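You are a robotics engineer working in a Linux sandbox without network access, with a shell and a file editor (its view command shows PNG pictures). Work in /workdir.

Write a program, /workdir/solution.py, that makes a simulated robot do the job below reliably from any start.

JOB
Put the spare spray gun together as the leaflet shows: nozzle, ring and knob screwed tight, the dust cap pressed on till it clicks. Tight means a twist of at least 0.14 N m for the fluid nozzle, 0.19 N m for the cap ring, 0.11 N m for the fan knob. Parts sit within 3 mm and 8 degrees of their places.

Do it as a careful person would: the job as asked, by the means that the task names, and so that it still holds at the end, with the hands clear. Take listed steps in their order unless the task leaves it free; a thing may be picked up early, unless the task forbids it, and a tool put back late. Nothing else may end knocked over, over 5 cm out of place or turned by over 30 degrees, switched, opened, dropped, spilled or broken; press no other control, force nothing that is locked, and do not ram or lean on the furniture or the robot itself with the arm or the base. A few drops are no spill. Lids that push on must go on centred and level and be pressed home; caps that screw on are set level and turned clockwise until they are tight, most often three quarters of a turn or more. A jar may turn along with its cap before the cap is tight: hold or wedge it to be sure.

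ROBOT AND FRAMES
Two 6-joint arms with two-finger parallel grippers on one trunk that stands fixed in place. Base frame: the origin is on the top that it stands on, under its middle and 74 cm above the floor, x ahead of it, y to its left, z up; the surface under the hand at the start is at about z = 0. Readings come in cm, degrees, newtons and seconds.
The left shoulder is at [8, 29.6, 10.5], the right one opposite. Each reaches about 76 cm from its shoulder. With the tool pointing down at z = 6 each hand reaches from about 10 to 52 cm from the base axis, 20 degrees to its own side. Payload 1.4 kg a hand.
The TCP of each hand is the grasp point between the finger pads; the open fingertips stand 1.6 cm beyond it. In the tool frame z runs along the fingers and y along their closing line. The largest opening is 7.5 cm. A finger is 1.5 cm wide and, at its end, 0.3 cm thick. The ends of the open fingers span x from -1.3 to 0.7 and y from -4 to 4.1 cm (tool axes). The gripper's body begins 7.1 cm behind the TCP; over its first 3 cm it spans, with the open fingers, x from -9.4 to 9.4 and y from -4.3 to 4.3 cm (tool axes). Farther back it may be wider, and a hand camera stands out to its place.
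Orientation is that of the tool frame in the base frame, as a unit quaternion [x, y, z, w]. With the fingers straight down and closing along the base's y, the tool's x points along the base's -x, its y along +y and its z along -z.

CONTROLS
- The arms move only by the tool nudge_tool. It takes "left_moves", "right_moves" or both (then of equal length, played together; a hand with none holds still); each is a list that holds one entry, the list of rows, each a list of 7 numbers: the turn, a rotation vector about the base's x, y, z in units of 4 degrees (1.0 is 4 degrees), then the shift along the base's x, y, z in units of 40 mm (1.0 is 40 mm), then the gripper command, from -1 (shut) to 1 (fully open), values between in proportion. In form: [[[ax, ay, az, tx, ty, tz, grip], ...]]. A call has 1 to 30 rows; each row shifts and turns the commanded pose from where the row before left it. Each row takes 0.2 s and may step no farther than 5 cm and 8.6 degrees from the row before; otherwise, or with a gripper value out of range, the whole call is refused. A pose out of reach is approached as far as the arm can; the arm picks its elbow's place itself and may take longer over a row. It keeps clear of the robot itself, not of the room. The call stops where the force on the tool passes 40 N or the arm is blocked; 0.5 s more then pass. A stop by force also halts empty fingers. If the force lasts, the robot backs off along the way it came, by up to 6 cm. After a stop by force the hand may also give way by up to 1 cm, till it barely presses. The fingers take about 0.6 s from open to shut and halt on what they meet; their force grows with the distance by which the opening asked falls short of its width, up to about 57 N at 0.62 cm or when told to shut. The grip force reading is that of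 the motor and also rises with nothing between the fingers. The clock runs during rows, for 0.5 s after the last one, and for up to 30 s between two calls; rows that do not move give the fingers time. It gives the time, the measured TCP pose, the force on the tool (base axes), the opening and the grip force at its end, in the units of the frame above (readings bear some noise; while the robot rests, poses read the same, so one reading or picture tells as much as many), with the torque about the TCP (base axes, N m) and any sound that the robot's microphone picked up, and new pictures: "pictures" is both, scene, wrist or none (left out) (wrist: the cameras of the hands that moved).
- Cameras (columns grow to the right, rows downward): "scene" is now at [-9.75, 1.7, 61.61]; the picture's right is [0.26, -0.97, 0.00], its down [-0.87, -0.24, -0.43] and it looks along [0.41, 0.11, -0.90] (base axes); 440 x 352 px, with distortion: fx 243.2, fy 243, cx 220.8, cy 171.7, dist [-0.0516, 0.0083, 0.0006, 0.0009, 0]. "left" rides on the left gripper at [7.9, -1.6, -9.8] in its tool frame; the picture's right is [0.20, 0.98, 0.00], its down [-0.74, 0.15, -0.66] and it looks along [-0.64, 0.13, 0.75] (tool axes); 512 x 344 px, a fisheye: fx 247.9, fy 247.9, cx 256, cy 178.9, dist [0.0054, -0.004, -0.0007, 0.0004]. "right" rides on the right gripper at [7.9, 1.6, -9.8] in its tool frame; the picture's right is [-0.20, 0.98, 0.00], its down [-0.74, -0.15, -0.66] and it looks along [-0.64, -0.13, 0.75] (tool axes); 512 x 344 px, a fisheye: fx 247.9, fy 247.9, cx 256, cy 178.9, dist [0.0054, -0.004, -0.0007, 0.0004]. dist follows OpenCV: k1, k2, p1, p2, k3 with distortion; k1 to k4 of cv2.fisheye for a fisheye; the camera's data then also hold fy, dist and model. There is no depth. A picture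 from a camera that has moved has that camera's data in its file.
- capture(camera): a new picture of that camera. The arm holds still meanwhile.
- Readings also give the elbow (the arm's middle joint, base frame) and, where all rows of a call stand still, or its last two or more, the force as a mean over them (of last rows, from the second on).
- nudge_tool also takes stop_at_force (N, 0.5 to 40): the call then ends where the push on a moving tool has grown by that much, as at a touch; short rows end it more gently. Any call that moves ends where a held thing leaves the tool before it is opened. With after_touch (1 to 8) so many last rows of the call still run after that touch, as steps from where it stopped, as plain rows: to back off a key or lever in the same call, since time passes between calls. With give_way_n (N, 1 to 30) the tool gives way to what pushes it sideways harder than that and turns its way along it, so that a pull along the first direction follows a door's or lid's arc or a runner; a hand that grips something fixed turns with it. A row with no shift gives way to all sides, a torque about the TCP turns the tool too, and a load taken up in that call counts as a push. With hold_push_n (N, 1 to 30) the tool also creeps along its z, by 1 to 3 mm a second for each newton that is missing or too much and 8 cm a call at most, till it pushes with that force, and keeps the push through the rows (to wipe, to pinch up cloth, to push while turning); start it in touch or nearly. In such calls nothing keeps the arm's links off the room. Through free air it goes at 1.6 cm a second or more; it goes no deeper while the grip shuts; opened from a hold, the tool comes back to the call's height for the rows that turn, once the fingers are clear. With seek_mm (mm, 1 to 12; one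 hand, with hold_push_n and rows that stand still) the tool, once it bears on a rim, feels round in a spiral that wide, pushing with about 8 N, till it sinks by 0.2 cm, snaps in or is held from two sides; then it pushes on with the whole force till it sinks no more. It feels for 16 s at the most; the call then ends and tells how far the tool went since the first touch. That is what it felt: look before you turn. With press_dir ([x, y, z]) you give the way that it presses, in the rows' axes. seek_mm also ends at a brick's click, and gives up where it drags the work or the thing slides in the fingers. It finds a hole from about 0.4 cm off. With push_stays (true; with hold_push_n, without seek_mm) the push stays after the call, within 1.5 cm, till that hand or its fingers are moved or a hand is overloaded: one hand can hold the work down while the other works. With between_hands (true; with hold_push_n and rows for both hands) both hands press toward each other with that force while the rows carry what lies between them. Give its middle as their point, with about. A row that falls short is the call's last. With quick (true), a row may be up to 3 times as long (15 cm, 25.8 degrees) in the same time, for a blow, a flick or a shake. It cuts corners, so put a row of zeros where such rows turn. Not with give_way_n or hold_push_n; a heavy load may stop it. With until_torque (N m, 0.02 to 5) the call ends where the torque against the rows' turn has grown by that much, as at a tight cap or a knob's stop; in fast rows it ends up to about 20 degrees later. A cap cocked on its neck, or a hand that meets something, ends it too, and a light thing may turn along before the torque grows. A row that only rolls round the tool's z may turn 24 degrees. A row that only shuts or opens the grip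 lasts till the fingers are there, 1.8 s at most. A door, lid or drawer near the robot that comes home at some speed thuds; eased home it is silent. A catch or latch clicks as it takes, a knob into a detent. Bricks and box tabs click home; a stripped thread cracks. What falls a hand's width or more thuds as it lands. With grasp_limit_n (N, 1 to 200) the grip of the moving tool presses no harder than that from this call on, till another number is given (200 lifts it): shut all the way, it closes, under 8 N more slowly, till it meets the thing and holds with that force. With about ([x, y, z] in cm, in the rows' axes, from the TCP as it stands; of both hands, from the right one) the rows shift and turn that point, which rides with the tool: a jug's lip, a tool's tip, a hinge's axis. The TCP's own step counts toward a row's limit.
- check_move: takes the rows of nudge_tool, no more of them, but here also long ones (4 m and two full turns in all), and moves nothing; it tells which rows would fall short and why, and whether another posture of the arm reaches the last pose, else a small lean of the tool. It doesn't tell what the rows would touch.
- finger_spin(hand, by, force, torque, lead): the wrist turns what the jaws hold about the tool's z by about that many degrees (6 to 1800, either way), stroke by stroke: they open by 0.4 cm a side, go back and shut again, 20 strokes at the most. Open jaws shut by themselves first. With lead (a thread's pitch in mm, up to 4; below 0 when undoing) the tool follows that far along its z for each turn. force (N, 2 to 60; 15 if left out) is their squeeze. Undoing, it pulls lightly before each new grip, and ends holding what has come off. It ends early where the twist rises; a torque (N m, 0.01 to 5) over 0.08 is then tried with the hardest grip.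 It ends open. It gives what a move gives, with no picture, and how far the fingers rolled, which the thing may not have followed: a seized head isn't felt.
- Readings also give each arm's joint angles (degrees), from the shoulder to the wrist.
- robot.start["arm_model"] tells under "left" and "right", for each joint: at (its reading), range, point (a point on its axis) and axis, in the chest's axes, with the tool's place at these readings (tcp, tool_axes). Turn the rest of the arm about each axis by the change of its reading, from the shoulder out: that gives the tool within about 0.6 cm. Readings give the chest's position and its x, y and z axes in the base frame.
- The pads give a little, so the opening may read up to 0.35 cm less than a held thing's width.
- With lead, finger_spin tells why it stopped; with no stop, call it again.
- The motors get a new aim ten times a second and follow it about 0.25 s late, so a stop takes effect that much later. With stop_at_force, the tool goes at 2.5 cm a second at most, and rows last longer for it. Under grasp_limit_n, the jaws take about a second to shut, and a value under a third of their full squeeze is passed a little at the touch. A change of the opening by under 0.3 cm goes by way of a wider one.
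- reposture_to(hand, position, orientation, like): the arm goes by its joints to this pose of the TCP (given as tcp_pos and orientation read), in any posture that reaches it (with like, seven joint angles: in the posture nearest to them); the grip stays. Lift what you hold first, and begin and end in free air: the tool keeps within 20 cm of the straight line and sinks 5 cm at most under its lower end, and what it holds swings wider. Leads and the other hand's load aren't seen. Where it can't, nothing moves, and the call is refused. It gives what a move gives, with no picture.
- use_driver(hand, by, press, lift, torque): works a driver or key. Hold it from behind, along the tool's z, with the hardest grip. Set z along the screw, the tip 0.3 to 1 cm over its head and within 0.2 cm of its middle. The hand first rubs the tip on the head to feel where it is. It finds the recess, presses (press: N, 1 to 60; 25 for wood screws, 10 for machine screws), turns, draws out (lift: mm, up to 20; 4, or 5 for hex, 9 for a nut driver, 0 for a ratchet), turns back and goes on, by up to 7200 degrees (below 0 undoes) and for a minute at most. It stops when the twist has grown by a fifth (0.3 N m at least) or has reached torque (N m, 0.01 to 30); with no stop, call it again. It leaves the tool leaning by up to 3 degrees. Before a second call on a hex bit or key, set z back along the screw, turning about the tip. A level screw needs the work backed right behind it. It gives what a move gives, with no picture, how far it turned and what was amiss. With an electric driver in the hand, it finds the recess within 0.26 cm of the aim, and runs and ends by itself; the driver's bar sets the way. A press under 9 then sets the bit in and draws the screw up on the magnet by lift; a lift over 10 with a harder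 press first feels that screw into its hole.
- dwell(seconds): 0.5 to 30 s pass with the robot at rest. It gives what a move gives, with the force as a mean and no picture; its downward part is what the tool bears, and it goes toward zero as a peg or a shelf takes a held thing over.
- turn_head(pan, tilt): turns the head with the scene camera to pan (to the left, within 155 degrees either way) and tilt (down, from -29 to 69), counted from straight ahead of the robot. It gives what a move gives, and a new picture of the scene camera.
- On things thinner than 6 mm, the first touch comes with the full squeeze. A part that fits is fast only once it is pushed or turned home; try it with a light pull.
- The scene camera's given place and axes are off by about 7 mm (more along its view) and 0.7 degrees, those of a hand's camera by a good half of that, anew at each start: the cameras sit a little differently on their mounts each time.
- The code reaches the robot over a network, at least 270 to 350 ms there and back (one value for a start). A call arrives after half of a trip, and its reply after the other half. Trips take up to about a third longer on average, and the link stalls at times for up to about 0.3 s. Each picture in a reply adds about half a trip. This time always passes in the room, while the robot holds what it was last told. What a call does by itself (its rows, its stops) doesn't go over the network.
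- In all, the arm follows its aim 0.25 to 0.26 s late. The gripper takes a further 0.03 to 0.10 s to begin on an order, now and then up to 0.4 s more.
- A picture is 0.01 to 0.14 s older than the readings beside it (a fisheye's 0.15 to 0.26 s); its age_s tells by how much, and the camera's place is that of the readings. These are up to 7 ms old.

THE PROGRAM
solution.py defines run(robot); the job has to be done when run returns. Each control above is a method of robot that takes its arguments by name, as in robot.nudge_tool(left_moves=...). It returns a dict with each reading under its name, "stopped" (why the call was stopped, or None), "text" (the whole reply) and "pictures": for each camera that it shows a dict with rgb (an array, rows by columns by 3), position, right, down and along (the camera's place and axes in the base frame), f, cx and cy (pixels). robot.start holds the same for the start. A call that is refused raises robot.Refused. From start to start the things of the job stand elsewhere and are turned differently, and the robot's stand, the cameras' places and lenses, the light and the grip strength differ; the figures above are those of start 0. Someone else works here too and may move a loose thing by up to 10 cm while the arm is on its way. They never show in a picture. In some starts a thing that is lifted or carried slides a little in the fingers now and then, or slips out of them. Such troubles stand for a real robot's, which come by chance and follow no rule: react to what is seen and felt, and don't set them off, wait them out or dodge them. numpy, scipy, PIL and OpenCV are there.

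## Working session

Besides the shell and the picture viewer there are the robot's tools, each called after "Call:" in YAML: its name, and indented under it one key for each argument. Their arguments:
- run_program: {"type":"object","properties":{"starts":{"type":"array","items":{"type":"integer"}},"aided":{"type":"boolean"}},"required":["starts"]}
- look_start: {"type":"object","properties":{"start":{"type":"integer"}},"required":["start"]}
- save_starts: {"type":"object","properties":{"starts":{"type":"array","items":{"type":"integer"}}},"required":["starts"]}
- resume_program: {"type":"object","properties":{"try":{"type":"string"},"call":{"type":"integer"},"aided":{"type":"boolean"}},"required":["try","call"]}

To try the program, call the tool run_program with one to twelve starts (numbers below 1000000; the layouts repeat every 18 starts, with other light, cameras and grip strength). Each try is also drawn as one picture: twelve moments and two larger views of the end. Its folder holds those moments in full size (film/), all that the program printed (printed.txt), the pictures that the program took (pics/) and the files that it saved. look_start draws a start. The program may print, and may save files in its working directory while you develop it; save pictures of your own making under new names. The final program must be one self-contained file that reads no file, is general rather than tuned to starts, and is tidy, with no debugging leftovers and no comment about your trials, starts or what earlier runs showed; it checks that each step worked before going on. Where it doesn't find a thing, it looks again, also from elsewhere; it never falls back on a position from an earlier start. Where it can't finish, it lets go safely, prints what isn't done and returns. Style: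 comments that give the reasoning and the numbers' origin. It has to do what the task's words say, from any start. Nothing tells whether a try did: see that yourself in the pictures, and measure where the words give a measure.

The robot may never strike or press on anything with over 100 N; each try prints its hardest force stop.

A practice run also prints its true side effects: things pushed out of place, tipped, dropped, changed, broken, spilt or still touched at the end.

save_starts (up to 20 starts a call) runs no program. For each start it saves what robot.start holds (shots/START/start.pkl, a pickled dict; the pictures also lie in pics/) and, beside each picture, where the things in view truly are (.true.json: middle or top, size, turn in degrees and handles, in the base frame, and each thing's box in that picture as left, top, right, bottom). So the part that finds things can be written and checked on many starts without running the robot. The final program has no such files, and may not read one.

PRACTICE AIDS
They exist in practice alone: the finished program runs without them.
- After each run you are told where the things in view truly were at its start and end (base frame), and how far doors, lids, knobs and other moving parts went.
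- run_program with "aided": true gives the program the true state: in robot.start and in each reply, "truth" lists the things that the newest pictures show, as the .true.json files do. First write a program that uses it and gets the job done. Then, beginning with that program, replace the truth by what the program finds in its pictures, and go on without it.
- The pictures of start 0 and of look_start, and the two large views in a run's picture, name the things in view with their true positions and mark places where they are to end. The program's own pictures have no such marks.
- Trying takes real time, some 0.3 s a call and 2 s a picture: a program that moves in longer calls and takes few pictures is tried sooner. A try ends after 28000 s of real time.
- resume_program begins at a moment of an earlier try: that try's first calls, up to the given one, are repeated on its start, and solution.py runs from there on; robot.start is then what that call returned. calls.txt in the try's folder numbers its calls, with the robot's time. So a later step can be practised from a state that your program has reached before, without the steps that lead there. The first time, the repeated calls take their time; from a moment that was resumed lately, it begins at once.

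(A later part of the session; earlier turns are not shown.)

```bash
cd /workdir && cat src/g_find.py src/h_arm.py
```

```text
# ---------------------------------------------------------------- finding things

def on_table(x, y, heading):
    return pose((x, y, 0), turn(Z * heading))


def onto_plane(picture, camera, pixels, z):
    """Where the rays of these pixels meet the level plane at height z."""
    rays = picture.rays(pixels) @ camera[:3, :3].T
    return camera[:3, 3] + rays * ((z - camera[2, 3]) / np.minimum(rays[..., 2], -1e-3))[..., None]


def brass_likeness(picture):
    r, g, b = np.moveaxis(cv2.GaussianBlur(picture.rgb, (0, 0), 0.8), -1, 0)
    warm = (r + g) / 2
    return np.clip(((warm - b) / (warm + 10) - 0.22) / 0.15, 0, 1) * (g > 0.65 * r)


def placed_points(points, places):
    """Points of a thing, for many places (x, y, heading) on the table."""
    c, s = (f(np.radians(places[:, 2:])) for f in (np.cos, np.sin))
    x, y, z = points.T
    return np.stack([places[:, :1] + c * x - s * y, places[:, 1:2] + s * x + c * y, np.tile(z, (len(places), 1))], -1)


def grid(*ranges):
    return np.stack(np.meshgrid(*[np.arange(*r) for r in ranges], indexing="ij"), -1).reshape(-1, len(ranges))


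def find_leaflet(picture, camera, hidden):
    """The leaflet's pose and how well its print correlates there. hidden marks the robot's pixels."""
    shade = np.array([["#+.".index(c) for c in row] for row in LEAFLET_PRINT], np.float32)
    row, column = np.indices(shade.shape)
    up = 30.4 - 1.5 * (row + 0.5)
    face = np.stack([column - 20.5, -9.65 + 0.5 * up, 0.866 * up], -1)
    view = inv(camera)

    def scores(places, blur, stride):
        grey = cv2.GaussianBlur(picture.rgb.mean(-1), (0, 0), blur)
        model = cv2.GaussianBlur(shade, (0, 0), blur / 3)[::stride, ::2].ravel()
        pixels = picture.project(apply(view, placed_points(face[::stride, ::2].reshape(-1, 3), places)))
        u, v = np.moveaxis(np.clip(np.rint(pixels), 0, picture.size - 1).astype(int), -1, 0)
        seen = picture.inside(pixels, 0) & ~hidden[v, u]
        n = seen.sum(1, keepdims=True) + 1e-6
        a, b = ((w - (w * seen).sum(1, keepdims=True) / n) * seen for w in (grey[v, u], model))
        return (a * b).sum(1) / np.sqrt((a * a).sum(1) * (b * b).sum(1) + 1e-6) * (n[:, 0] / len(model)) ** 0.3

    places = grid((30, 80, 2.0), (-50, 60, 2.0), (-150, -20, 6.0))
    coarse = np.concatenate([scores(chunk, 3.5, 2) for chunk in np.array_split(places, 20)])
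    best = (-1, None)
    for place in places[np.argsort(-coarse)[:8]]:
        for step, blur in ((1, 2.2), (0.5, 1.2), (0.25, 1.2)):
            near = place + grid((-2, 3), (-2, 3), (-2, 3)) * vec(1, 1, 2) * step
            score = scores(near, blur, 1)
            place = near[score.argmax()]
        best = max(best, (score.max(), place), key=lambda found: found[0])
    return on_table(*best[1]), best[0]


def find_gun(picture, camera, hidden):
    """The gun's pose and the support of its outline: it is sought under each patch of brass colour."""
    brass = brass_likeness(picture) * ~hidden
    count, _, stats, middles = cv2.connectedComponentsWithStats((brass > 0.5).astype(np.uint8))
    grey = picture.rgb.mean(-1)
    likeness = {"brass": brass, "iron": np.clip(2.2 - 2.2 * grey / np.median(grey), 0, 1)}
    view, best = inv(camera), (None, 0.0)
    for i in np.argsort(-stats[1:, cv2.CC_STAT_AREA])[:4] + 1:
        spot = onto_plane(picture, camera, middles[i], 10.5)
        for heading in range(-90, 121, 15):
            prior = view @ on_table(*spot[:2], heading)
            start = slide_to_edges(picture, GUN, prior, reach=5, likeness=likeness)
            fit = Fit(picture, GUN, prior, (2, 2, 0.8, 0.7, 0.7, 10), start=start, reach=4)
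            brass_edge = fit.contour.materials == "brass"
            inside = picture.sample(fit.contour.pixels - 2 * fit.contour.normals, brass)[brass_edge]
            score = fit.support * (0.5 + 0.5 * min(1, 2 * inside.sum() / max(len(inside), 1)))
            if score > best[1]:
                T = camera @ fit.T
                best = on_table(T[0, 3], T[1, 3], bearing(T[:, 0])), score
    return best


def covered(picture, T, pieces, grow=0):
    """The pixels of a shape whose pose in the camera's frame is T."""
    mask = np.zeros(picture.rgb.shape[:2], np.uint8)
    for piece in pieces:
        corners = piece.outline(inv(T)[:3, 3]) if isinstance(piece, Solid) else piece.points
        if len(corners) < 16:
            corners = np.linspace(corners, np.roll(corners, -1, 0), 6, endpoint=False, axis=1).reshape(-1, 3)
        seen = apply(T, corners)
        pixels = np.rint(picture.project(seen[seen[:, 2] > -0.3 * np.linalg.norm(seen, axis=1)])).astype(np.int32)
        if len(pixels) > 2:
            cv2.fillPoly(mask, [pixels], 1)
    return cv2.dilate(mask, np.ones((2 * grow + 1,) * 2)) > 0


def ramp(value, low, high):
    return np.clip((value - low) / (high - low), 0, 1)


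# Hue (degrees), its tolerance, and the saturations from which a colour begins to count and counts fully.
# They were measured against the table's colour.
HUES = {"blue": (-105, 25, 0.08, 0.18), "red": (28, 11, 0.2, 0.35), "yellow": (74, 13, 0.17, 0.28),
        "gold": (70, 14, 0.05, 0.12), "brown": (45, 13, 0.06, 0.13)}
WORK_AREA = vec(2, -60), vec(64, 60)


class View:
    """A picture from a known place, in which to find parts. Its colours are taken against the table's.

    scenery: the known things, as (pieces, pose in the camera's frame); hidden: the pixels that they cover."""

    def __init__(self, picture, camera, scenery, hidden):
        self.picture, self.camera, self.scenery = picture, camera, scenery
        self.pixels = np.moveaxis(np.indices(hidden.shape)[::-1], 0, -1).astype(float)
        self.rays = picture.rays(self.pixels[::2, ::2]) @ camera[:3, :3].T
        self.shown = ~hidden & picture.inside(self.pixels, 0)
        soft = cv2.GaussianBlur(picture.rgb, (0, 0), 0.7) + 6
        samples = soft[::2, ::2][self.over_table(0)[1]]
        samples = np.log(samples if len(samples) > 200 else soft[self.shown])
        table = np.median(samples, 0)
        for width in (0.08, 0.04, 0.025):
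            d = samples - table
            weight = np.exp(-0.5 * (d.var(1) * 3 / width ** 2 + (d.mean(1) / 0.25) ** 2)) + 1e-12
            table = weight @ samples / weight.sum()
        colour = soft / np.exp(table).astype(np.float32)
        self.level = colour.mean(-1)
        r, g, b = np.moveaxis(colour, -1, 0) / (3 * self.level)
        self.hue, self.saturation = np.degrees(np.arctan2((r + g) / 2 - b, r - g)), np.hypot((r + g) / 2 - b, r - g)
        small = np.clip(np.where(self.shown, self.level, 0.9)[::3, ::3] * 128, 0, 255).astype(np.uint8)
        around = cv2.medianBlur(small, 25 if picture.fisheye else 9).astype(np.float32) / 128
        self.contrast = self.level / cv2.resize(around + 0.01, hidden.shape[::-1])
        # Things have crisp edges; the table and the shadows on it have none.
        shade = np.log(self.level + 0.15)
        self.detail = cv2.GaussianBlur(np.abs(cv2.GaussianBlur(shade, (0, 0), 0.7) - cv2.GaussianBlur(shade, (0, 0), 1.8)), (0, 0), 1)
        self.board = self.likeness("brown")
        self.bare = ramp(self.saturation, 0.06, 0.035) * ramp(self.level, 0.35, 0.5) * ramp(self.level, 1.35, 1.2)

    def over_table(self, z):
        """For every other pixel: its spot at height z, and whether that shows and is within the arms' reach."""
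        spots = self.camera[:3, 3] + self.rays * ((z - self.camera[2, 3]) / np.minimum(self.rays[..., 2:], -1e-3))
        return spots, self.shown[::2, ::2] & np.all((spots[..., :2] > WORK_AREA[0]) & (spots[..., :2] < WORK_AREA[1]), -1)

    def likeness(self, colour, on_peg=False):
        if colour in HUES:
            hue, width, low, high = HUES[colour]
            return ramp(np.abs(wrap(self.hue - hue)), 1.6 * width, 0.8 * width) * ramp(self.saturation, low, high)
        plain = ramp(self.saturation, 0.1, 0.05)
        if colour == "black":
            return plain * ramp(self.level, 0.55, 0.35)
        if colour == "white":
            if not on_peg:
                return plain * ramp(self.contrast, 1.1, 1.3)
            return ramp(self.saturation, 0.13, 0.07) * ramp(self.level, 0.45, 0.75) * self.board_outline()
        return ramp(self.detail, 0.005, 0.02)

    def board_outline(self):
        """The pixels within the outline of the largest patch of the peg board's colour."""
        mask = np.zeros(self.shown.shape, np.uint8)
        patches = cv2.findContours(((self.board > 0.5) & self.shown).astype(np.uint8), cv2.RETR_EXTERNAL, cv2.CHAIN_APPROX_SIMPLE)[0]
        if patches:
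            cv2.fillPoly(mask, [cv2.convexHull(max(patches, key=cv2.contourArea))], 1)
        return cv2.erode(mask, np.ones((3, 3)))

    def blobs(self, part, z, allowed):
        """Spots where a patch of the part's size has its colour and the surroundings have not, best first."""
        spots, usable = self.over_table(z + part.height / 2)
        usable[usable] = allowed(spots[usable])
        spots, (u, v) = spots[usable], self.pixels[::2, ::2][usable].T
        size = np.sqrt(part.radius * (part.radius + part.height) / 2) * self.picture.f[0]
        size = size / np.linalg.norm(spots - self.camera[:3, 3], axis=1)
        likeness, shown = self.likeness(part.colour, z > 1), self.shown | (part is NOZZLE)
        sums = [cv2.integral(image.astype(np.float32)) for image in (likeness * shown, shown)]

        def total(half):
            u0, u1 = (np.clip(np.rint(u + 0.5 + s * half), 0, self.picture.size[0]).astype(int) for s in (-1, 1))
            v0, v1 = (np.clip(np.rint(v + 0.5 + s * half), 0, self.picture.size[1]).astype(int) for s in (-1, 1))
            return np.array([s[v1, u1] - s[v0, u1] - s[v1, u0] + s[v0, u0] for s in sums])

        halo = 3 * (part is NOZZLE)
        inner, outer = total(0.8 * size + halo / 3), total(1.7 * size + 1.5 * halo) - total(1.1 * size + halo)
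        response = inner[0] / (0.7 * inner[1] + 0.3 * (1.6 * size) ** 2 + 1) - outer[0] / (outer[1] + 1)
        while len(response) and response.max() > 0.12:
            best = response.argmax()
            yield spots[best] * (1, 1, 0) + z * Z
            response[np.hypot(u - u[best], v - v[best]) < 2 * size[best]] = 0

    def match(self, part, T, spins=(0,), doubt=0.45):
        """Fits the part near a pose, from starts that are spun about the vertical. Gives a score (0 to 1) and the pose.

        doubt: how far off (in the part's radii) it may be. The score weighs its edges, and its colour inside
        against outside."""
        view, fits, raised = inv(self.camera), [], part.lowest(T) > 1.4
        likeness, middle, lying = self.likeness(part.colour, raised), apply(T, part.middle), abs(T[2, 2]) < 0.5
        size = part.radius * self.picture.f[0] / np.linalg.norm(middle - self.camera[:3, 3])
        for spin in spins if size > 9 or lying else spins[:1]:
            spun = about(middle, Z * spin) @ T
            start = slide_to_edges(self.picture, part.pieces, view @ spun, self.scenery, int(size * doubt) + 2,
                                   {part.colour: likeness * (part is not NOZZLE)})
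            spread = turned_spread(spun[:3, :3].T, (3, 3, 0.2, 0.7, 0.7, 20 if part.period or lying else 0.1))
            spread[5, 5] += 30 ** 2 * (lying and part is AIR_CAP)
            fits.append(Fit(self.picture, part.pieces, view @ spun, spread, self.scenery, part.middle, start, reach=3))
        fit = max(fits, key=lambda fit: fit.evidence)
        solids = [piece for piece in part.pieces if isinstance(piece, Solid)]
        away = cv2.distanceTransform((~covered(self.picture, fit.T, solids)).astype(np.uint8), cv2.DIST_L2, 3)
        inside, rim = self.shown & (away == 0), self.shown & (away > 1.5) & (away < 0.3 * size + 3.5)
        holes = [piece for piece in part.pieces if piece.material == "hole" and piece.faces(inv(fit.T)[:3, 3])]
        body = inside & ~covered(self.picture, fit.T, holes)
        if min(body.sum(), rim.sum()) < 5:
            return 0.0, None
        ground = (self.board if raised else np.maximum(self.bare, self.board * (part.lowest(T) > 0.4)))[rim].mean()
        score = (fit.support * ramp(inside.sum() / size ** 2 / (1 + part.height / part.radius), 0.12, 0.75)
                 * ramp(ground, 0.1, 0.5 if raised else 0.8))
        if part is NOZZLE:
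            # Its colour is nearly the table's, so it has to be the one crisp thing in smooth surroundings.
            expected = doubt > 0.5
            beyond = (away > 4) & (away < 0.4 * size + 7) & (self.shown | (not expected))
            around = np.percentile(np.r_[self.detail[beyond], 0], 50 if expected else 85)
            score *= ramp(around / np.percentile(self.detail[inside], 70), 0.7, 0.3)
            score *= ramp(inside.sum() / size ** 2, 1.5, 2.5) * ramp(self.saturation[inside].mean(), 0.07, 0.045)
            score *= ramp(np.median(self.contrast[inside]), 0.35, 0.5)
        else:
            score *= ramp(likeness[body].mean() - likeness[rim].mean(), 0, 0.35 if part is SEAL else 0.6)
        return score, self.camera @ fit.T

    def find(self, part, levels, allowed, leans=(0,)):
        """The best (score, pose) for the part resting at one of these levels and leans, on a spot that is allowed."""
        best = 0.0, None
        for z in levels:
            for spot, _ in zip(self.blobs(part, z, allowed), range(6 if len(leans) == 1 else 3)):
                for lean in leans if z < 1.4 else [0]:
                    spins = range(0, 360 if lean % 180 else part.period or 1, 30)
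                    found = self.match(part, part.resting(turn(Y * lean), spot), spins)
                    best = max(best, found, key=lambda found: found[0])
                if best[0] > 0.8:
                    return best
        return best


# ---------------------------------------------------------------- calibration

class Calibration:
    """A Kalman filter for the gun's place and for what makes each hand lie elsewhere than it is read.

    Joint offsets, a slightly tilted base and the camera's seat explain the gun's looks from all sides
    to 0.4 mm. What is left is the slack: it holds only near the posture where it was seen."""

    SPREADS = {"offset": (1.2, 1, 1, 3, 2, 2.5), "slack": (0.1, 0.05, 0.05, 0.06, 0.09, 0.09),
               "base": (0.3, 0.3, 0.2, 0.6, 0.6, 0.01), "mount": (0.4, 0.4, 0.4, 0.4, 0.4, 0.4)}

    def __init__(self):
        names = [(side, name) for side in ("left", "right") for name in self.SPREADS]
        self.index = {key: slice(3 + 6 * i, 9 + 6 * i) for i, key in enumerate(names)}
        self.spread = np.concatenate([(1, 1, 2), *(self.SPREADS[name] for _, name in names)])
        self.x, self.P = np.zeros(len(self.spread)), np.diag(self.spread ** 2)

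    def get(self, side, name):
        return self.x[self.index[side, name]]

    def forget_slack(self, side, degrees_moved):
        keep = np.ones(len(self.x))
        keep[self.index[side, "slack"]] = 0.8 * np.exp(-degrees_moved / 8)
        self.x *= keep
        self.P = self.P * np.outer(keep, keep) + np.diag((1 - keep ** 2) * self.spread ** 2)

    def update(self, residual, noise):
        """Takes in a measurement, unless it is too unlikely. residual() must work from self.x."""
        before = self.x.copy()
        for _ in range(2):
            here, r, H = self.x.copy(), residual(), []
            for step in 1e-3 * np.eye(len(here)):
                self.x = here + step
                H.append((r - residual()) / 1e-3)
            H = np.array(H).T
            S = H @ self.P @ H.T + noise
            surprise = r + H @ (here - before)
            gain = self.P @ H.T @ np.linalg.inv(S)
            self.x = before + gain @ surprise
        if surprise @ np.linalg.solve(S, surprise) > 60:
            self.x = before
            return False
        self.P = self.P - gain @ S @ gain.T
        return True


# ---------------------------------------------------------------- one arm

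class Setback(Exception):
    """A step did not work out, and things have to be looked at again."""


OPEN = 7.5
# Friction lets each motor rest this far (degrees) behind its aim; from back-and-forth steps.
DEAD_BAND = vec(0.22, 0.42, 0.5, 0.35, 0.3, 0.33)
# The base joint bears no weight, so its link floats in the gear's play.
PLAY = vec(0.13, 0, 0, 0, 0, 0)
# N m for a degree between aim and joint; from the force readings while pressing.
STIFFNESS = np.radians(vec(80, 80, 80, 40, 10, 10))


class Arm:
    """Moves one arm. Postures are those of the motors; poses are true ones, by the calibration."""

    def __init__(self, robot, side, room, calibration):
        self.robot, self.side, self.room, self.calibration = robot, side, room, calibration
        self.chain = Chain(robot.start, side)
        self.nominal_mount = nominal_mount(side)
        self.other = None
        self.part, self.held = None, None       # what the hand holds, and its pose in the tool's frame
        self.link = self.chain.at.copy()
        self.read(robot.start)
        self.aim, self.centre, self.seen_from = self.q.copy(), np.zeros(6), self.q.copy()
        self.opening = self.sent_opening = OPEN
        self.calibrated = False

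    def read(self, reply):
        def value(name):
            return reply[f"{self.side}_{name}"]
        T = pose(value("tcp_pos"), Rotation.from_quat(value("orientation")).as_matrix())
        self.q = self.chain.posture(value("joint angles"), T)
        self.link = np.clip(self.link, self.q - PLAY, self.q + PLAY)
        self.gap, self.force, self.moment = value("finger_gap"), vec(*value("ft_force")), vec(*value("moment"))
        self.heard = reply.get("heard")

    # -- where things are

    def errors(self):
        offset, slack, base, mount = (self.calibration.get(self.side, name) for name in Calibration.SPREADS)
        return offset + slack, pose(base[:3]) @ about(self.chain.base, base[3:])

    @property
    def mount(self):
        return moved(self.nominal_mount, self.calibration.get(self.side, "mount"), np.zeros(3))

    def tools(self, postures):
        offset, base = self.errors()
        return base @ self.chain.forward(postures + offset)[0]

    @property
    def tool(self):
        return self.tools(self.link)[0]

    @property
    def camera(self):
        return self.tool @ self.mount

    def solve(self, poses, seed=None):
        """Postures for these poses, and how many degrees each keeps from the joints' ends (-99: none)."""
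        offset, base = self.errors()
        q, reached = self.chain.inverse(inv(base) @ poses, seed)
        q = q - offset
        return q, np.where(reached, np.minimum(q - self.chain.low, self.chain.high - q).min(1), -99)

    def balls(self, postures, gap=None):
        """Middles and radii of balls that cover the hand, with its load, and of those that cover the arm."""
        hand = hand_balls(self.gap if gap is None else gap, self.nominal_mount[:3, 3])
        if self.part:
            load = *apply(self.held, self.part.middle), np.hypot(self.part.radius, self.part.height / 2)
            hand = np.vstack([load, hand])
        T = self.tools(postures)
        rods = list(zip(self.chain.links(postures), (2, 6, 6, 2)))
        return ((np.einsum("nij,bj->nbi", T[:, :3, :3], hand[:, :3]) + T[:, None, :3, 3], hand[:, 3]),
                (np.concatenate([np.linspace(a, b, n, axis=1) for (a, b, _), n in rods], 1),
                 np.concatenate([np.full(n, r) for (_, _, r), n in rods])))

    def clearance(self, postures, skip=(), gap=None, touching=()):
        """How far (cm) the arm keeps from the room, from its own base and from the other arm.

        The things in skip do not count; those in touching count for all but the fingertips and the load."""
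        postures = np.atleast_2d(postures)
        (hand, hand_radii), (arm, arm_radii) = self.balls(postures, gap)
        points, radii = np.concatenate([hand, arm[:, 4:]], 1), np.r_[hand_radii, arm_radii[4:]]
        n = TIP_BALLS + bool(self.part)
        best = np.minimum((self.room.distance(points[:, :n], (*skip, *touching)) - radii[:n]).min(1),
                          (self.room.distance(points[:, n:], skip) - radii[n:]).min(1))
        for a, b, radius in self.chain.links(postures)[:2]:
            best = np.minimum(best, (rod_distance(hand, a, b) - hand_radii - radius).min(1))
        if "other arm" not in skip:
            for middles, other_radii in self.other.balls(self.other.q[None]):
                apart = cdist(points.reshape(-1, 3), middles[0]).reshape(*points.shape[:2], -1)
                best = np.minimum(best, (apart - other_radii - radii[:, None]).min((1, 2)) - 1.5)
        return best

    # -- moving

    def play(self, aims, **options):
        """Sends the motors through these aims, a row each, after the fingers have gone to their opening.

        Tells why the robot stopped, if it did."""
        aims = [*aims] if self.opening == self.sent_opening else [self.aim, *aims]
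        aims = np.vstack([between(a, b, 0.8) for a, b in zip([self.aim, *aims], aims)])
        self.sent_opening = self.opening
        grip = float(np.clip(2 * self.opening / OPEN - 1, -1, 1))
        for i in range(0, len(aims), 30):
            chunk = aims[i:i + 30]
            T = self.chain.forward(np.vstack([self.aim, chunk]))[0]
            rows = [[*(rotvec(b[:3, :3] @ a[:3, :3].T) / 4).tolist(), *((b - a)[:3, 3] / 4).tolist(), grip]
                    for a, b in zip(T, T[1:])]
            motor = self.q
            for aim in chunk - self.centre:
                motor = np.clip(motor, aim - DEAD_BAND, aim + DEAD_BAND)
                self.link = np.clip(self.link, motor - PLAY, motor + PLAY)
            reply = self.robot.nudge_tool(**{f"{self.side}_moves": [rows]}, **options)
            self.read(reply)
            self.aim = self.q + self.centre if reply["stopped"] else chunk[-1].copy()
            if reply["stopped"]:
                return reply["stopped"]
        return None

    def learn_centre(self, before, gain):
        """After a move through free air: a motor that turned rests at the trailing end of its dead band."""
        behind, turned = self.aim - self.q, self.q - before
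        self.centre = np.clip(self.centre, behind - DEAD_BAND, behind + DEAD_BAND)
        self.centre += gain * (np.abs(turned) > 0.12) * (behind - np.sign(turned) * DEAD_BAND - self.centre)

    @property
    def lead(self):
        """Where each aim stands in its dead band, from -1 to 1."""
        return (self.aim - self.centre - self.link) / (DEAD_BAND + PLAY)

    def aims_for(self, postures):
        """Aims that take the links through these postures, leading each by its friction and play."""
        lead, aims = self.lead, []
        for q, step in zip(postures, np.diff(np.vstack([self.link, postures]), axis=0)):
            lead = np.clip(lead + step / 0.05, -1, 1)
            aims.append(q + self.centre + lead * (DEAD_BAND + PLAY))
        return aims + aims[-1:]

    def follow(self, postures, free=True):
        """Goes through these postures; free says that nothing touches the hand at their end."""
        before = np.vstack([self.q, postures])[max(len(postures) - 2, 0)]
        stopped = self.play(self.aims_for(postures))
        if stopped:
            raise Setback(f"the {self.side} arm {stopped}")
        if free:
            self.learn_centre(before, 0.6 if len(postures) > 1 else 0.9)

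    def travel(self, goal, margin=2.5):
        """Goes to a posture by a free way."""
        way = route(self.clearance, self.q, goal, self.chain.low, self.chain.high, margin)
        if way is None:
            raise Setback(f"the {self.side} arm found no free way")
        legs = [between(a, b, 1.25) for a, b in zip(way, way[1:])]
        # Short steps at each corner keep the lagging arm from cutting it.
        self.follow(np.vstack([np.vstack([leg[:-1], 0.75 * leg[-1] + 0.25 * np.vstack([a, leg])[-2], leg[-1]])
                               for a, leg in zip(way, legs)]))

    def postures(self, poses):
        """Postures near the present one for these poses. A joint may fall a few degrees short of them."""
        postures, room = self.solve(np.array(poses), self.q)
        if room.min() < -4:
            raise Setback(f"a pose is out of the {self.side} arm's reach")
        return np.clip(postures, self.chain.low + 0.7, self.chain.high - 0.7)

    def go(self, goal, margin=2.0):
        self.travel(np.clip(self.solve(goal)[0][0], self.chain.low + 0.7, self.chain.high - 0.7), margin)

    def glide(self, goal, step=1.0, free=True):
        """Takes the tool straight to a pose, in rows of so many cm (or four times as many degrees)."""
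        here = self.tool
        shift, spin = goal[:3, 3] - here[:3, 3], rotvec(goal[:3, :3] @ here[:3, :3].T)
        n = int(max(np.linalg.norm(shift), np.linalg.norm(spin) / 4) / step) + 1
        self.follow(self.postures([pose(here[:3, 3] + t * shift, turn(t * spin) @ here[:3, :3])
                                   for t in np.linspace(0, 1, n + 1)[1:]]), free)

    @property
    def point(self):
        """What has to be placed exactly, in the tool's frame: the load's underside, or the fingertips."""
        return self.held[:3, 3] if self.part else Z * 1.3

    def jacobian(self):
        """That point's shift (cm) and the tool's turn (degrees) for a degree of each joint."""
        (T,), (J,) = self.chain.jacobian(self.link + self.errors()[0])
        return np.vstack([J[:3] + np.radians(np.cross(J[3:].T, T[:3, :3] @ self.point)).T, J[3:]])

    def settle(self, goal, within=(0.06, 0.06, 0.12), tries=5):
        """Corrects the pose till the readings put the point within so many cm of its goal.

        A joint that goes on the way it went lands within about 0.05 degrees, one that turns back within 0.18.
        So each step moves those joints only that promise the least error."""
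        weight = vec(*(0.06 / np.asarray(within)), 0.05, 0.05, 0.04)
        for _ in range(tries):
            error = np.r_[apply(goal, self.point) - apply(self.tool, self.point), rotvec(goal @ inv(self.tool))]
            if np.all(np.abs(error) < (*within, 2, 2, 2)):
                return
            J, best = self.jacobian() * weight[:, None], (np.inf, None)
            for chosen in np.ndindex((2,) * 6):
                step = np.linalg.pinv(J * chosen) @ (error * weight) * chosen
                doubt = np.where(step * self.lead > 0.5 * np.abs(step), 0.05, 0.18) * chosen
                cost = ((J @ step - error * weight) ** 2).sum() + ((J * doubt) ** 2).sum()
                best = min(best, (cost, step), key=lambda option: option[0])
            if not best[1].any():
                return
            step = best[1] + 0.05 * np.sign(best[1]) * (np.abs(best[1]) < 0.05)
            self.follow([np.clip(self.link + step, self.chain.low + 0.7, self.chain.high - 0.7)])

    def give(self, force):
        """How far (degrees) the aims have to lie beyond the joints for the point to push with this force (N)."""
        return np.degrees(self.jacobian()[:3].T @ force) / 100 / STIFFNESS

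    def set_fingers(self, opening, **options):
        self.opening = opening
        self.play([self.aim], **options)

    def picture(self):
        if np.any(self.q != self.seen_from):
            self.calibration.forget_slack(self.side, np.linalg.norm(self.q - self.seen_from))
        self.seen_from = self.q.copy()
        return Picture(self.robot.capture(camera=self.side)["pictures"][self.side])
```

```bash
cd /workdir && cat src/i_cell.py src/j_plan.py tmp/expC.py tmp/logged.py tmp/dry.py
```

```text
# ---------------------------------------------------------------- seeing the workplace

# The arm folded up over its base, fingers ahead and about 30 cm high.
FOLDED = vec(0, -25, 80, 75, 90, 0)
GUN_PIVOT = 13 * Z
FIXTURES = "gun", "leaflet", "pole", "plates"
STAND = [lathe([(5, 0), (5, 3)], "stand", 12, (-0.5, 0)), lathe([(2.5, 0), (2.5, 25)], "stand", 12, (-1.5, 0)),
         *(block((1.5, 10.5), (y - 11, y + 11), (0, 0.4), "stand") for y in (-30, 30))]


class Cell:
    """The robot with all that it knows of the workplace."""

    def __init__(self, robot):
        self.robot, self.room, self.calibration = robot, Room(), Calibration()
        self.arms = left, right = [Arm(robot, side, self.room, self.calibration) for side in ("left", "right")]
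        left.other, right.other = right, left
        # The head's pole stands between the arms and leans back.
        self.room.put("pole", [pillar(5, (0, 4), (-0.5, 0)), pillar(3, (0, 25), (-1.5, 0)), pillar(6, (25, 70), (-5, 0))])
        self.room.put("plates", [box((2, 10), (y - 10.5, y + 10.5), (0, 0.4)) for y in (-30, 30)])
        self.places = {}        # the poses of the parts that lie on the table
        self.fitted = {}        # the poses, in the gun's frame, of the parts that are on it
        self.sure = {}          # the scores with which the loose parts were seen
        self.not_at = {part: [] for part in PARTS}
        self.taken = set()
        self.leaflet = None

    @property
    def gun(self):
        return on_table(*self.calibration.x[:3])

    def note(self, part, T, score=1.0):
        self.places[part], self.sure[part] = T, score
        self.room.put(part.name, part.room, T)

    def forget(self, part):
        self.places.pop(part, None)
        self.room.things.pop(part.name, None)

    def robot_mask(self, picture, camera, arms):
        """The pixels that these arms may hide."""
        mask = np.zeros(picture.rgb.shape[:2], np.uint8)
        for arm in arms:
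            for middles, radii in arm.balls(arm.q[None]):
                seen = apply(inv(camera), middles[0])
                sizes = (1.25 * radii + 0.7) * picture.f[0] / np.linalg.norm(seen, axis=1)
                for pixel, size, depth in zip(picture.project(seen), sizes, seen[:, 2]):
                    if depth > 3:
                        cv2.circle(mask, tuple(pixel.astype(int)), int(size * 1.15), 1, -1)
        return mask > 0

    def find_fixtures(self, picture):
        """Finds the leaflet and the gun in a picture of the scene camera."""
        hidden = self.robot_mask(picture, picture.T, self.arms)
        leaflet, likeness = find_leaflet(picture, picture.T, hidden)
        gun, support = find_gun(picture, picture.T, hidden | covered(picture, inv(picture.T) @ leaflet, [LEAFLET]))
        if likeness < 0.45 or support < 0.45:
            return False
        self.leaflet = leaflet
        self.calibration.x[:3] = *gun[:2, 3], bearing(gun[:, 0])
        self.room.put("leaflet", LEAFLET_ROOM, leaflet)
        self.room.put("gun", GUN_ROOM, gun)
        return True

    def scenery(self, arm, without=None):
        """What may hide something from this hand's camera, as (pieces, pose in the camera's frame)."""
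        view = inv(arm.camera)
        things = {"hand": (fingers(round(arm.gap, 1)), inv(arm.mount)), "gun": (GUN, view @ self.gun)}
        things.update({part: (part.pieces, view @ T) for part, T in self.places.items()})
        things.update({part: (part.pieces, view @ self.gun @ T) for part, T in self.fitted.items()})
        if arm.part:
            things[arm.part] = arm.part.pieces, inv(arm.mount) @ arm.held
        return [thing for name, thing in things.items() if name is not without and name != without]

    def view(self, picture, arm=None):
        """A picture of the scene camera, or of this arm's, with all masked that is known to be no loose part."""
        camera = arm.camera if arm else picture.T
        view = inv(camera)
        scenery = [(GUN, view @ self.gun), ([LEAFLET], view @ self.leaflet), (STAND, view)]
        scenery += [(part.pieces, view @ self.gun @ T) for part, T in self.fitted.items()]
        scenery += [(fingers(round(arm.gap, 1)), inv(arm.mount))] if arm else []
        hidden = self.robot_mask(picture, camera, [arm.other] if arm else self.arms)
        for pieces, T in scenery:
            hidden |= covered(picture, T, pieces, 3 if arm else 2)
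        return View(picture, camera, scenery, hidden)

    def free_spots(self, spots):
        return self.room.distance(spots * (1, 1, 0), ["table", *(name for name in self.room.things if name not in FIXTURES)]) > 0.5

    def sight_fingers(self, arm, picture):
        """The blades' outline tells how the camera sits on the hand."""
        pieces, prior, pivot = fingers(round(arm.gap, 1)), inv(arm.mount), arm.mount[:3, 3]
        dark = np.clip((90 - picture.rgb.mean(-1)) / 30, 0, 1)
        start = slide_to_edges(picture, pieces, prior, reach=20, likeness={"finger": dark})
        fit = Fit(picture, pieces, inv(arm.nominal_mount), np.full(6, 0.5), pivot=pivot, start=start, reach=8)
        noise = 2 * fit.cov + np.diag(vec(0.04, 0.04, 0.04, 0.15, 0.15, 0.15) ** 2)
        return fit.support > 0.75 and self.calibration.update(lambda: difference(inv(arm.mount), fit.T, pivot), noise)

    def sight_gun(self, arm, picture, reach=6):
        """Fits the gun in a hand's picture and corrects the calibration by it."""
        def expected():
            return inv(arm.camera) @ self.gun

        others = self.scenery(arm, "gun")
        for reach in (reach, 2 * reach + 6)[:1 + (reach < 20)]:
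            start = expected()
            if reach > 8:
                start = slide_to_edges(picture, GUN, start, others, reach, {"brass": brass_likeness(picture)})
                start = Fit(picture, GUN, expected(), (2, 2, 2, 4, 4, 4), others, GUN_PIVOT, start, reach=9).T
            spread = vec(2, 2, 2, 4, 4, 4) if reach > 8 else vec(0.4, 0.4, 0.4, 1.2, 1.2, 1.2)
            fit = Fit(picture, GUN, expected(), spread, others, GUN_PIVOT, start, reach=5)
            noise = fit.cov + np.diag(vec(0.01, 0.01, 0.01, 0.08, 0.08, 0.08) ** 2)
            if fit.support > 0.7 and fit.count > 80 and self.calibration.update(
                    lambda: difference(expected(), fit.T, GUN_PIVOT), noise):
                self.room.put("gun", GUN_ROOM, self.gun)
                return fit
        return None

    def level(self, part):
        """The height at which a loose part stands: on its peg, until it has been taken off."""
        return 0.0 if part in self.taken else part.stands_at

    def survey(self, view, trust=1.0):
        """Notes every loose part that a view shows better than it was seen, or clearly elsewhere."""
        for part in PARTS:
            if part in self.fitted or any(arm.part is part for arm in self.arms):
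                continue

            def allowed(spots):
                good = self.free_spots(spots)
                for spot in self.not_at[part]:
                    good &= np.linalg.norm((spots - spot)[:, :2], axis=1) > 2.5
                return good

            score, T = view.find(part, [self.level(part)], allowed)
            if score < (0.55 if part is NOZZLE else 0.3):
                continue
            elsewhere = part in self.places and np.linalg.norm((T - self.places[part])[:2, 3]) > 3
            if part not in self.places or score * trust > self.sure[part] or (elsewhere and score > 0.85 and part is not NOZZLE):
                self.note(part, pose((*T[:2, 3], self.level(part)), T[:3, :3]), score * trust)

    def sight_part(self, view, part):
        """Fits a part from close by, near where it was seen last."""
        T = pose((*self.places[part][:2, 3], self.level(part)), self.places[part][:3, :3])
        score, found = view.match(part, T, expected=True)
        if score < 0.8:
            near = view.find(part, [T[2, 3]], lambda spots: np.linalg.norm((spots - T[:3, 3])[:, :2], axis=1) < 4)
            score, found = max((score, found), near, key=lambda found: found[0])
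        if score > 0.55:
            self.note(part, found, score)
        return score

    def sight_load(self, arm, picture):
        """Fits the part in the fingers. They fix it along their closing line, and let it slide and swivel between them."""
        part, closing = arm.part, arm.held[1, :3]
        axes = np.kron(np.eye(2), np.array([np.cross(closing, Z), closing, Z]).T)
        spread = axes @ np.diag(vec(0.3, 0.05, 0.15, 0.5, 2, 5 if part is AIR_CAP else 0.5) ** 2) @ axes.T
        fit = Fit(picture, part.pieces, inv(arm.mount) @ arm.held, spread, self.scenery(arm, part), part.middle, reach=6)
        if fit.support > 0.6:
            arm.held = arm.mount @ fit.T
        return fit

    def calibrate(self, arm):
        """Looks at the gun from several sides. Each look is also a look at the table around it."""
        seen = 0
        out = bearing(self.gun[:3, 3] - arm.chain.base)
        for side, back, height, pitch in ((0, 11, 22, 28), (50, 9, 19, 22), (20, 16, 11, 30), (-50, 9, 19, 22),
                                          (-15, 6, 22, 35), (30, 12, 22, 30), (-30, 14, 13, 30)):
            # A gun that is far from this arm is looked at from farther off, and more from the front.
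            tries = [(out + side * share, back + more) for more in range(0, 30, 3) for share in (1, 0.7, 0.4)]
            poses = np.array([pose(self.gun[:3, 3] + height * Z - turn(Z * heading) @ X * distance,
                                   hand_axes(heading, pitch)) for heading, distance in tries])
            postures, room = arm.solve(poses)
            good = (room > 3) & (arm.clearance(postures) > 3)
            if not good.any():
                continue
            arm.travel(postures[good][0], margin=3)
            picture = arm.picture()
            if seen < 3:
                self.sight_fingers(arm, picture)
            seen += self.sight_gun(arm, picture, (36, 16, 10)[min(seen, 2)]) is not None
            if seen > 1:
                self.survey(self.view(picture, arm), 0.9)
            if seen == 5:
                break
        return seen >= 3


# ---------------------------------------------------------------- choosing grips

# The wrist cannot point straight down as high up as the gun's top, so the hand leans forward by a pitch.
# It closes on a part's sides, and keeps that pitch, and so the part upright, until it lets go.
PITCHES = np.arange(-20, 51, 5)
SWINGS = np.arange(-140, 141, 5)     # headings, counted from the way the arm reaches out
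SLACK = 2.0                         # how much wider than a part the fingers open


def grip_on(part, spot, heading, pitch):
    """The tool's pose for a part whose underside is at the spot: its axis runs up the middle of the blades."""
    R = hand_axes(0, pitch)
    drop = -min(R[2] @ corner for corner in ((0.4, 0, 1.6), (0.7, 0, 1.3), (-0.62, 0, 1.6)))
    ahead = R[0] @ (0.009 * pitch - 0.08, 0, 1.3)
    return pose(spot, turn(Z * heading)) @ pose((-ahead, 0, max(part.tip, 0.05 - spot[2]) + drop), R)


class Grips:
    """How well (over 0: feasible, up to 1) an arm can move a part up and down at a spot, by pitch and heading."""

    def __init__(self, arm, part, spot, rise, touching):
        self.headings = bearing(spot - arm.chain.base) + SWINGS
        turns = np.array([pose(spot, turn(Z * heading)) for heading in self.headings])
        grips = np.array([inv(pose(spot)) @ grip_on(part, spot, 0, pitch) for pitch in PITCHES])
        poses = (turns @ grips[:, None]).reshape(-1, 4, 4)
        self.ease = np.ones(len(poses))
        for lift in (0, rise):
            good = np.flatnonzero(self.ease > 0)
            if len(good):
                postures, room = arm.solve(pose(lift * Z) @ poses[good])
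                clear = arm.clearance(postures, (part.name, "other arm"), part.width + SLACK, touching)
                self.ease[good] = np.minimum(self.ease[good], np.minimum((room - 1.5) / 6, (clear - 0.3) / 2))
        # Among equals, the hand that faces the way the arm reaches out leaves most room for corrections.
        self.ease = np.maximum(self.ease, 0).reshape(len(PITCHES), -1) * (1 - 0.3 * (SWINGS / 140) ** 2)

    def stroke(self, row):
        """The widest range of headings at this pitch: (from, to), clockwise from above."""
        edges = np.flatnonzero(np.diff(np.r_[0, self.ease[row] > 0.05, 0])).reshape(-1, 2)
        if not len(edges):
            return 0.0, 0.0
        first, end = max(edges, key=np.diff)
        return self.headings[end - 1], self.headings[first]


class Exp(Cell):
    def say(self, *a):
        with open("dbg.txt", "a") as f:
            print(f"[{len(self.robot.log)}]", *a, file=f)

    def keep(self, arm, picture, what, part=None):
        self.shots.append(dict(call=len(self.robot.log), side=arm.side, what=what, part=part and part.name, tool=arm.tool, mount=arm.mount,
                               gun=self.gun, held=arm.held, place=self.places.get(part), gap=arm.gap,
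                               fitted={p.name: T for p, T in self.fitted.items()}))

    def truth(self, name):
        for _, _, r in self.robot.log[::-1] + [(0, 0, self.robot.start)]:
            t = r.get("truth") or []
            for x in (t["things"] if isinstance(t, dict) else t):
                if x["name"] == name:
                    return x

    def tsay(self, part):
        t = self.truth(part.name)
        self.say("   truth", part.name, t and (t["centre"], t["foot_top_z"], t["yaw"], t["tilt"], {k: v for k, v in t.items() if k not in ("name", "centre", "foot_top_z", "yaw", "tilt", "size", "box")}))

    def plan(self, part):
        best = (0, None)
        for arm in self.arms:
            at_gun = Grips(arm, part, apply(self.gun, part.seat), part.clear - part.seat[2] + 0.8, ("gun", "stack"))
            at_pick = Grips(arm, part, self.places[part][:3, 3], 4, ("table",))
            yaw = bearing(self.places[part][:, 0])
            for row, pitch in enumerate(PITCHES):
                for i, heading in enumerate(at_pick.headings):
                    e = at_pick.ease[row, i]
                    if e <= 0 or at_gun.ease[row].max() <= 0:
                        continue
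                    g = at_gun.ease[row].copy()
                    if part is NOZZLE and abs(wrap(heading + 90 - yaw, 60)) > 3:
                        continue
                    if part is AIR_CAP:
                        g *= abs(wrap(at_gun.headings - heading + yaw - bearing(self.gun[:, 1]), 180)) <= 2.6
                    score = e * g.max() * (1 - ((pitch - 22) / 40) ** 2)
                    if part.tight:
                        score *= min(np.subtract(*at_gun.stroke(row)), 100) / 100
                    if score > best[0]:
                        best = score, (arm, pitch, heading, at_gun.headings[g.argmax()], at_gun.stroke(row))
        return best[1]

    def go(self, arm, T, margin=2.0):
        q, room = arm.solve(T)
        arm.travel(q[0], margin)

    def pick(self, arm, part, heading, pitch, force):
        def grip():
            return grip_on(part, self.places[part][:3, 3], heading, pitch)
        arm.opening = min(OPEN, part.width + SLACK + 0.6)
        self.go(arm, shifted(grip(), 5.5 * Z))
        for lift in (2.8, 0, None):
            picture = arm.picture()
            before = self.places[part]
            score = self.sight_part(self.view(picture, arm), part)
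            if score < 0.55 and lift == 2.8:
                self.forget(part)
                self.survey(self.view(picture, arm))
                self.say("  moved?", self.places.get(part, np.eye(4))[:3, 3])
                return False
            self.keep(arm, picture, "table", part)
            self.say("  look", lift, "score", round(score, 2), "at", self.places[part][:3, 3], "moved", (self.places[part] - before)[:3, 3] @ turn(Z * heading), "yaw", round(bearing(self.places[part][:, 0])), "F", arm.force)
            if part is NOZZLE:
                heading -= wrap(heading + 90 - bearing(self.places[part][:, 0]), 60)
            if lift is not None:
                arm.glide(shifted(grip(), lift * Z))
                if lift == 0:
                    arm.settle(grip(), (0.1, 0.1, 0.06), 3)
        self.tsay(part)
        arm.set_fingers(0, grasp_limit_n=force)
        arm.play([arm.aim] * 2)
        self.say("  gap", arm.gap, arm.reply[arm.side + "_finger_force"], "F", arm.force, "tool err", (arm.tool - grip())[:3, 3])
        T = self.places[part]
        side = arm.tool[:3, 1] * (1, 1, 0)
        spot = T[:3, 3] + side * (side @ (arm.tool[:3, 3] + 1.3 * arm.tool[:3, 2] - T[:3, 3]))
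        yaw = bearing(T[:, 0]) if part is AIR_CAP else bearing(side)
        arm.part, arm.held = part, inv(arm.tool) @ pose(spot, turn(Z * yaw))
        self.forget(part)
        self.taken.add(part)
        self.keep(arm, arm.picture(), "gripped", part)
        arm.glide(shifted(arm.tool, 1.2 * Z), 0.4, free=False)
        arm.glide(shifted(arm.tool, 4 * Z), 1.5)
        self.load(arm, arm.picture())
        self.tsay(part)
        return True

    def load(self, arm, picture):
        before = arm.held
        fit = self.sight_load(arm, picture)
        self.keep(arm, picture, "held", arm.part)
        self.say("  load support", round(fit.support, 2), fit.count, "change", difference(before, arm.held, arm.part.middle), "gap", arm.gap)

    def off(self, arm):
        D = inv(self.gun) @ arm.tool @ arm.held
        d = D[:3, 3] - arm.part.seat * (1, 1, 0)
        R = (inv(self.gun) @ arm.tool)[:3, :3]
        h = turn(Z * (bearing(R[:, 1]) - 90))
        return f"fwd,side,z {d @ h} lean {np.degrees(D[:3, 2] @ h)[:2]} yaw {bearing(D[:, 0]):.0f} F {arm.force} M {arm.moment} gap {arm.gap}"

    def goal(self, arm, z, heading):
        part = arm.part
        yaw = heading + 90 - bearing(arm.held[1, :3])
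        if part is AIR_CAP:
            yaw -= wrap(yaw - bearing(self.gun[:, 1]), 180)
        return pose(apply(self.gun, (*part.seat[:2], z)), turn(Z * yaw)) @ inv(arm.held)

    def see(self, arm):
        picture = arm.picture()
        before = inv(arm.tool) @ self.gun
        fit = self.sight_gun(arm, picture)
        self.say("  gun", fit and (round(fit.support, 2), fit.count), "change", difference(before, inv(arm.tool) @ self.gun, 17 * Z))
        self.load(arm, picture)
        self.say("  off", self.off(arm))

    def fit_on(self, arm, part, heading, stroke):
        if part.tight:
            heading = stroke[0] - 10
        self.go(arm, self.goal(arm, part.clear + 2.0, heading))
        self.see(arm)
        for z in sorted({part.clear + 0.4, part.mouth + 0.4}, reverse=True):
            arm.glide(self.goal(arm, z, heading), 0.6)
            self.see(arm)
            arm.settle(self.goal(arm, z, heading), tries=4)
            self.say("  settled", self.off(arm))
        zs = np.arange(part.mouth, part.seat[2] - (3 if part is DUST_CAP else 0.5), -0.3)
        for z in zs:
            arm.glide(self.goal(arm, z, heading), 0.2, free=False) if z == zs[0] else self.command(arm, z, heading)
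            self.say(f"  down {z:.2f}", self.off(arm), self.noise(arm))
            if (inv(self.gun) @ arm.tool @ arm.held)[2, 3] - z > (2.2 if part is DUST_CAP else 0.45) or "click" in arm.reply["text"]:
                self.say(arm.reply["text"].split("\n")[-3:])
                break
        self.see(arm)
        self.tsay(part)

    def command(self, arm, z, heading):
        q, room = arm.solve(self.goal(arm, z, heading), arm.q)
        arm.follow(q, free=False)

    def noise(self, arm):
        return {k: v for k, v in arm.reply.items() if k not in self.robot.start and 'joints allow' not in k and 'mean force' not in k}

    def height(self, arm):
        return (inv(self.gun) @ arm.tool @ arm.held)[2, 3]

    def screw(self, arm, part, stroke, pitch, force):
        total, heading = 0, stroke[0] - 10
        for n in range(22):
            low = stroke[1] + 10
            while heading > low + 5:
                step = min(16, heading - low)
                z = self.height(arm) - 0.25
                q = [arm.solve(self.goal(arm, z, heading - t * step), arm.q)[0][0] for t in (1 / 3, 2 / 3, 1)]
                arm.follow(q, free=False)
                heading -= step
                total += step
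                actual = bearing(arm.tool[:, 1]) - 90
                self.say(f"  turn {total:.0f} lag {wrap(actual - heading):.1f}", self.off(arm), arm.reply[arm.side + "_finger_force"], self.noise(arm))
                if arm.moment[2] > 0.25 + 1.5 * part.tight or self.noise(arm):
                    self.keep(arm, arm.picture(), "held", part)
                    self.tsay(part)
                    return
            self.keep(arm, arm.picture(), "held", part)
            self.tsay(part)
            z = self.height(arm)
            arm.set_fingers(2 * part.radius + 1.1)
            back = stroke[0] - 5 if not part.period else actual + (stroke[0] - actual) // 60 * 60
            hs = np.linspace(heading, back, int(abs(back - heading) / 7) + 2)[1:]
            arm.follow([arm.solve(self.goal(arm, z + 0.05, h), arm.q)[0][0] for h in hs])
            heading = back
            arm.settle(self.goal(arm, z, heading), (0.07, 0.07, 0.07), 3)
            self.keep(arm, arm.picture(), "held", part)
            self.tsay(part)
            arm.set_fingers(0, grasp_limit_n=force)
            self.say("  regrip", self.off(arm))

    def release(self, arm):
        part = arm.part
        arm.set_fingers(2 * part.radius + 1.2)
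        self.fitted[part] = pose(part.seat, (inv(self.gun) @ arm.tool @ arm.held)[:3, :3])
        arm.part = None
        self.room.put("stack", [(T @ p.room[0][0], *p.room[0][1:]) for p, T in self.fitted.items()], self.gun)
        self.keep(arm, arm.picture(), "released", part)
        self.tsay(part)
        arm.glide(shifted(arm.tool, (max(part.seat[2] + part.height, NEEDLE_TOP * (part is not KNOB)) - part.seat[2] - part.tip + 1.2) * Z), 1.0)
        self.keep(arm, arm.picture(), "after", part)
        self.tsay(part)


def run(robot):
    np.set_printoptions(precision=2, suppress=True, linewidth=200)
    robot = Logged(robot)
    cell = Exp(robot)
    cell.shots = []
    try:
        experiment(cell, robot)
    except Exception:
        import traceback
        cell.say(traceback.format_exc()); print(traceback.format_exc()[-200:])
    robot.save(cell.shots)


def experiment(cell, robot):
    picture = Picture(robot.start["pictures"]["scene"])
    cell.find_fixtures(picture)
    cell.survey(cell.view(picture), 0.5)
    left, right = cell.arms
    right.travel(FOLDED)
    left.travel(FOLDED)
    cell.survey(cell.view(Picture(robot.capture(camera="scene")["pictures"]["scene"])), 0.5)
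    cell.say("calibrated", cell.calibrate(left), {p.name: T[:2, 3] for p, T in cell.places.items()})
    done = {left}
    for part, force in zip(PARTS, (15, 8, 25, 20, 25, 45, 25)):
        for _ in range(3):
            arm, pitch, heading, there, stroke = cell.plan(part)
            if np.abs(arm.other.q - FOLDED).max() > 3:
                arm.other.travel(FOLDED)
            if arm not in done:
                cell.say("calibrated", cell.calibrate(arm))
                done.add(arm)
                continue
            cell.say(part.name, arm.side, pitch, round(heading), round(there), np.round(stroke), "t", arm.reply["time_s"])
            if cell.pick(arm, part, heading, pitch, force):
                break
        cell.fit_on(arm, part, there, stroke)
        if part.tight:
            cell.screw(arm, part, stroke, pitch, force)
        cell.release(arm)
    arm.travel(FOLDED)


import pickle, time
class Logged:
    def __init__(self, robot):
        self._r, self.start, self.Refused, self.log = robot, robot.start, robot.Refused, []
    def __getattr__(self, name):
        f = getattr(self._r, name)
        def call(**kw):
            r = f(**kw); self.log.append((name, kw, r)); return r
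        return call
    def save(self, extra=None):
        def slim(r):
            r = dict(r); r['pictures'] = {k: {**v, 'rgb': cv2.imencode('.png', np.ascontiguousarray(v['rgb']))[1]} for k, v in (r.get('pictures') or {}).items()}
            return r
        pickle.dump(dict(start=slim(self.start), calls=[(n, kw, slim(r)) for n, kw, r in self.log], extra=extra), open('log.pkl', 'wb'))
# kinematic dry run: follows rows exactly; pictures are the start's
import pickle,sys,copy,json,numpy as np,os
sys.path.insert(0,'/workdir'); os.chdir('/tmp')
import solution as S
from scipy.spatial.transform import Rotation as Rot
class Rb:
    class Refused(Exception): pass
    def __init__(s,n):
        s.start=pickle.load(open(f'/workdir/shots/{n}/start.pkl','rb')); s.c={h:S.Chain(s.start,h) for h in('left','right')}
        s.start['truth']=[t for c in ('scene','left','right') for t in json.load(open(f'/workdir/shots/{n}/pics/000_{c}.true.json'))['things']]
        s.q={h:c.at.copy() for h,c in s.c.items()}; s.g={h:7.5 for h in s.c}; s.n=0; s.rows=0
    def reply(s):
        r=dict(s.start); r['stopped']=None; r['time_s']=s.n*0.9+s.rows*.2; r['pictures']={}
        for h,c in s.c.items():
            T=c.forward(s.q[h])[0][0]; r[h+'_tcp_pos']=T[:3,3]; r[h+'_orientation']=Rot.from_matrix(T[:3,:3]).as_quat(); r[h+'_joint angles']=np.insert(s.q[h],2,0); r[h+'_finger_gap']=s.g[h]
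        return r
    def capture(s,camera): return dict(pictures={camera:s.start['pictures'][camera]})
    def nudge_tool(s,**k):
        s.n+=1
        for h,c in s.c.items():
            for row in k.get(h+'_moves',[[]])[0]:
                row=np.array(row); s.rows+=1; assert np.linalg.norm(row[:3])*4<=8.6 and np.linalg.norm(row[3:6])*4<=5,row
                T=c.forward(s.q[h])[0][0]; T=S.pose(T[:3,3]+row[3:6]*4,S.turn(row[:3]*4)@T[:3,:3])
                q,m=c.inverse(T,s.q[h]); s.q[h]=q[0]; s.g[h]=(row[6]+1)*3.75
                if not m[0] or (q[0]<c.low).any() or (q[0]>c.high).any(): print('LIMIT',h,q)
        return s.reply()
for n in sys.argv[1:]:
    r=Rb(n); S.run(r); print('calls',r.n,'rows',r.rows)
```

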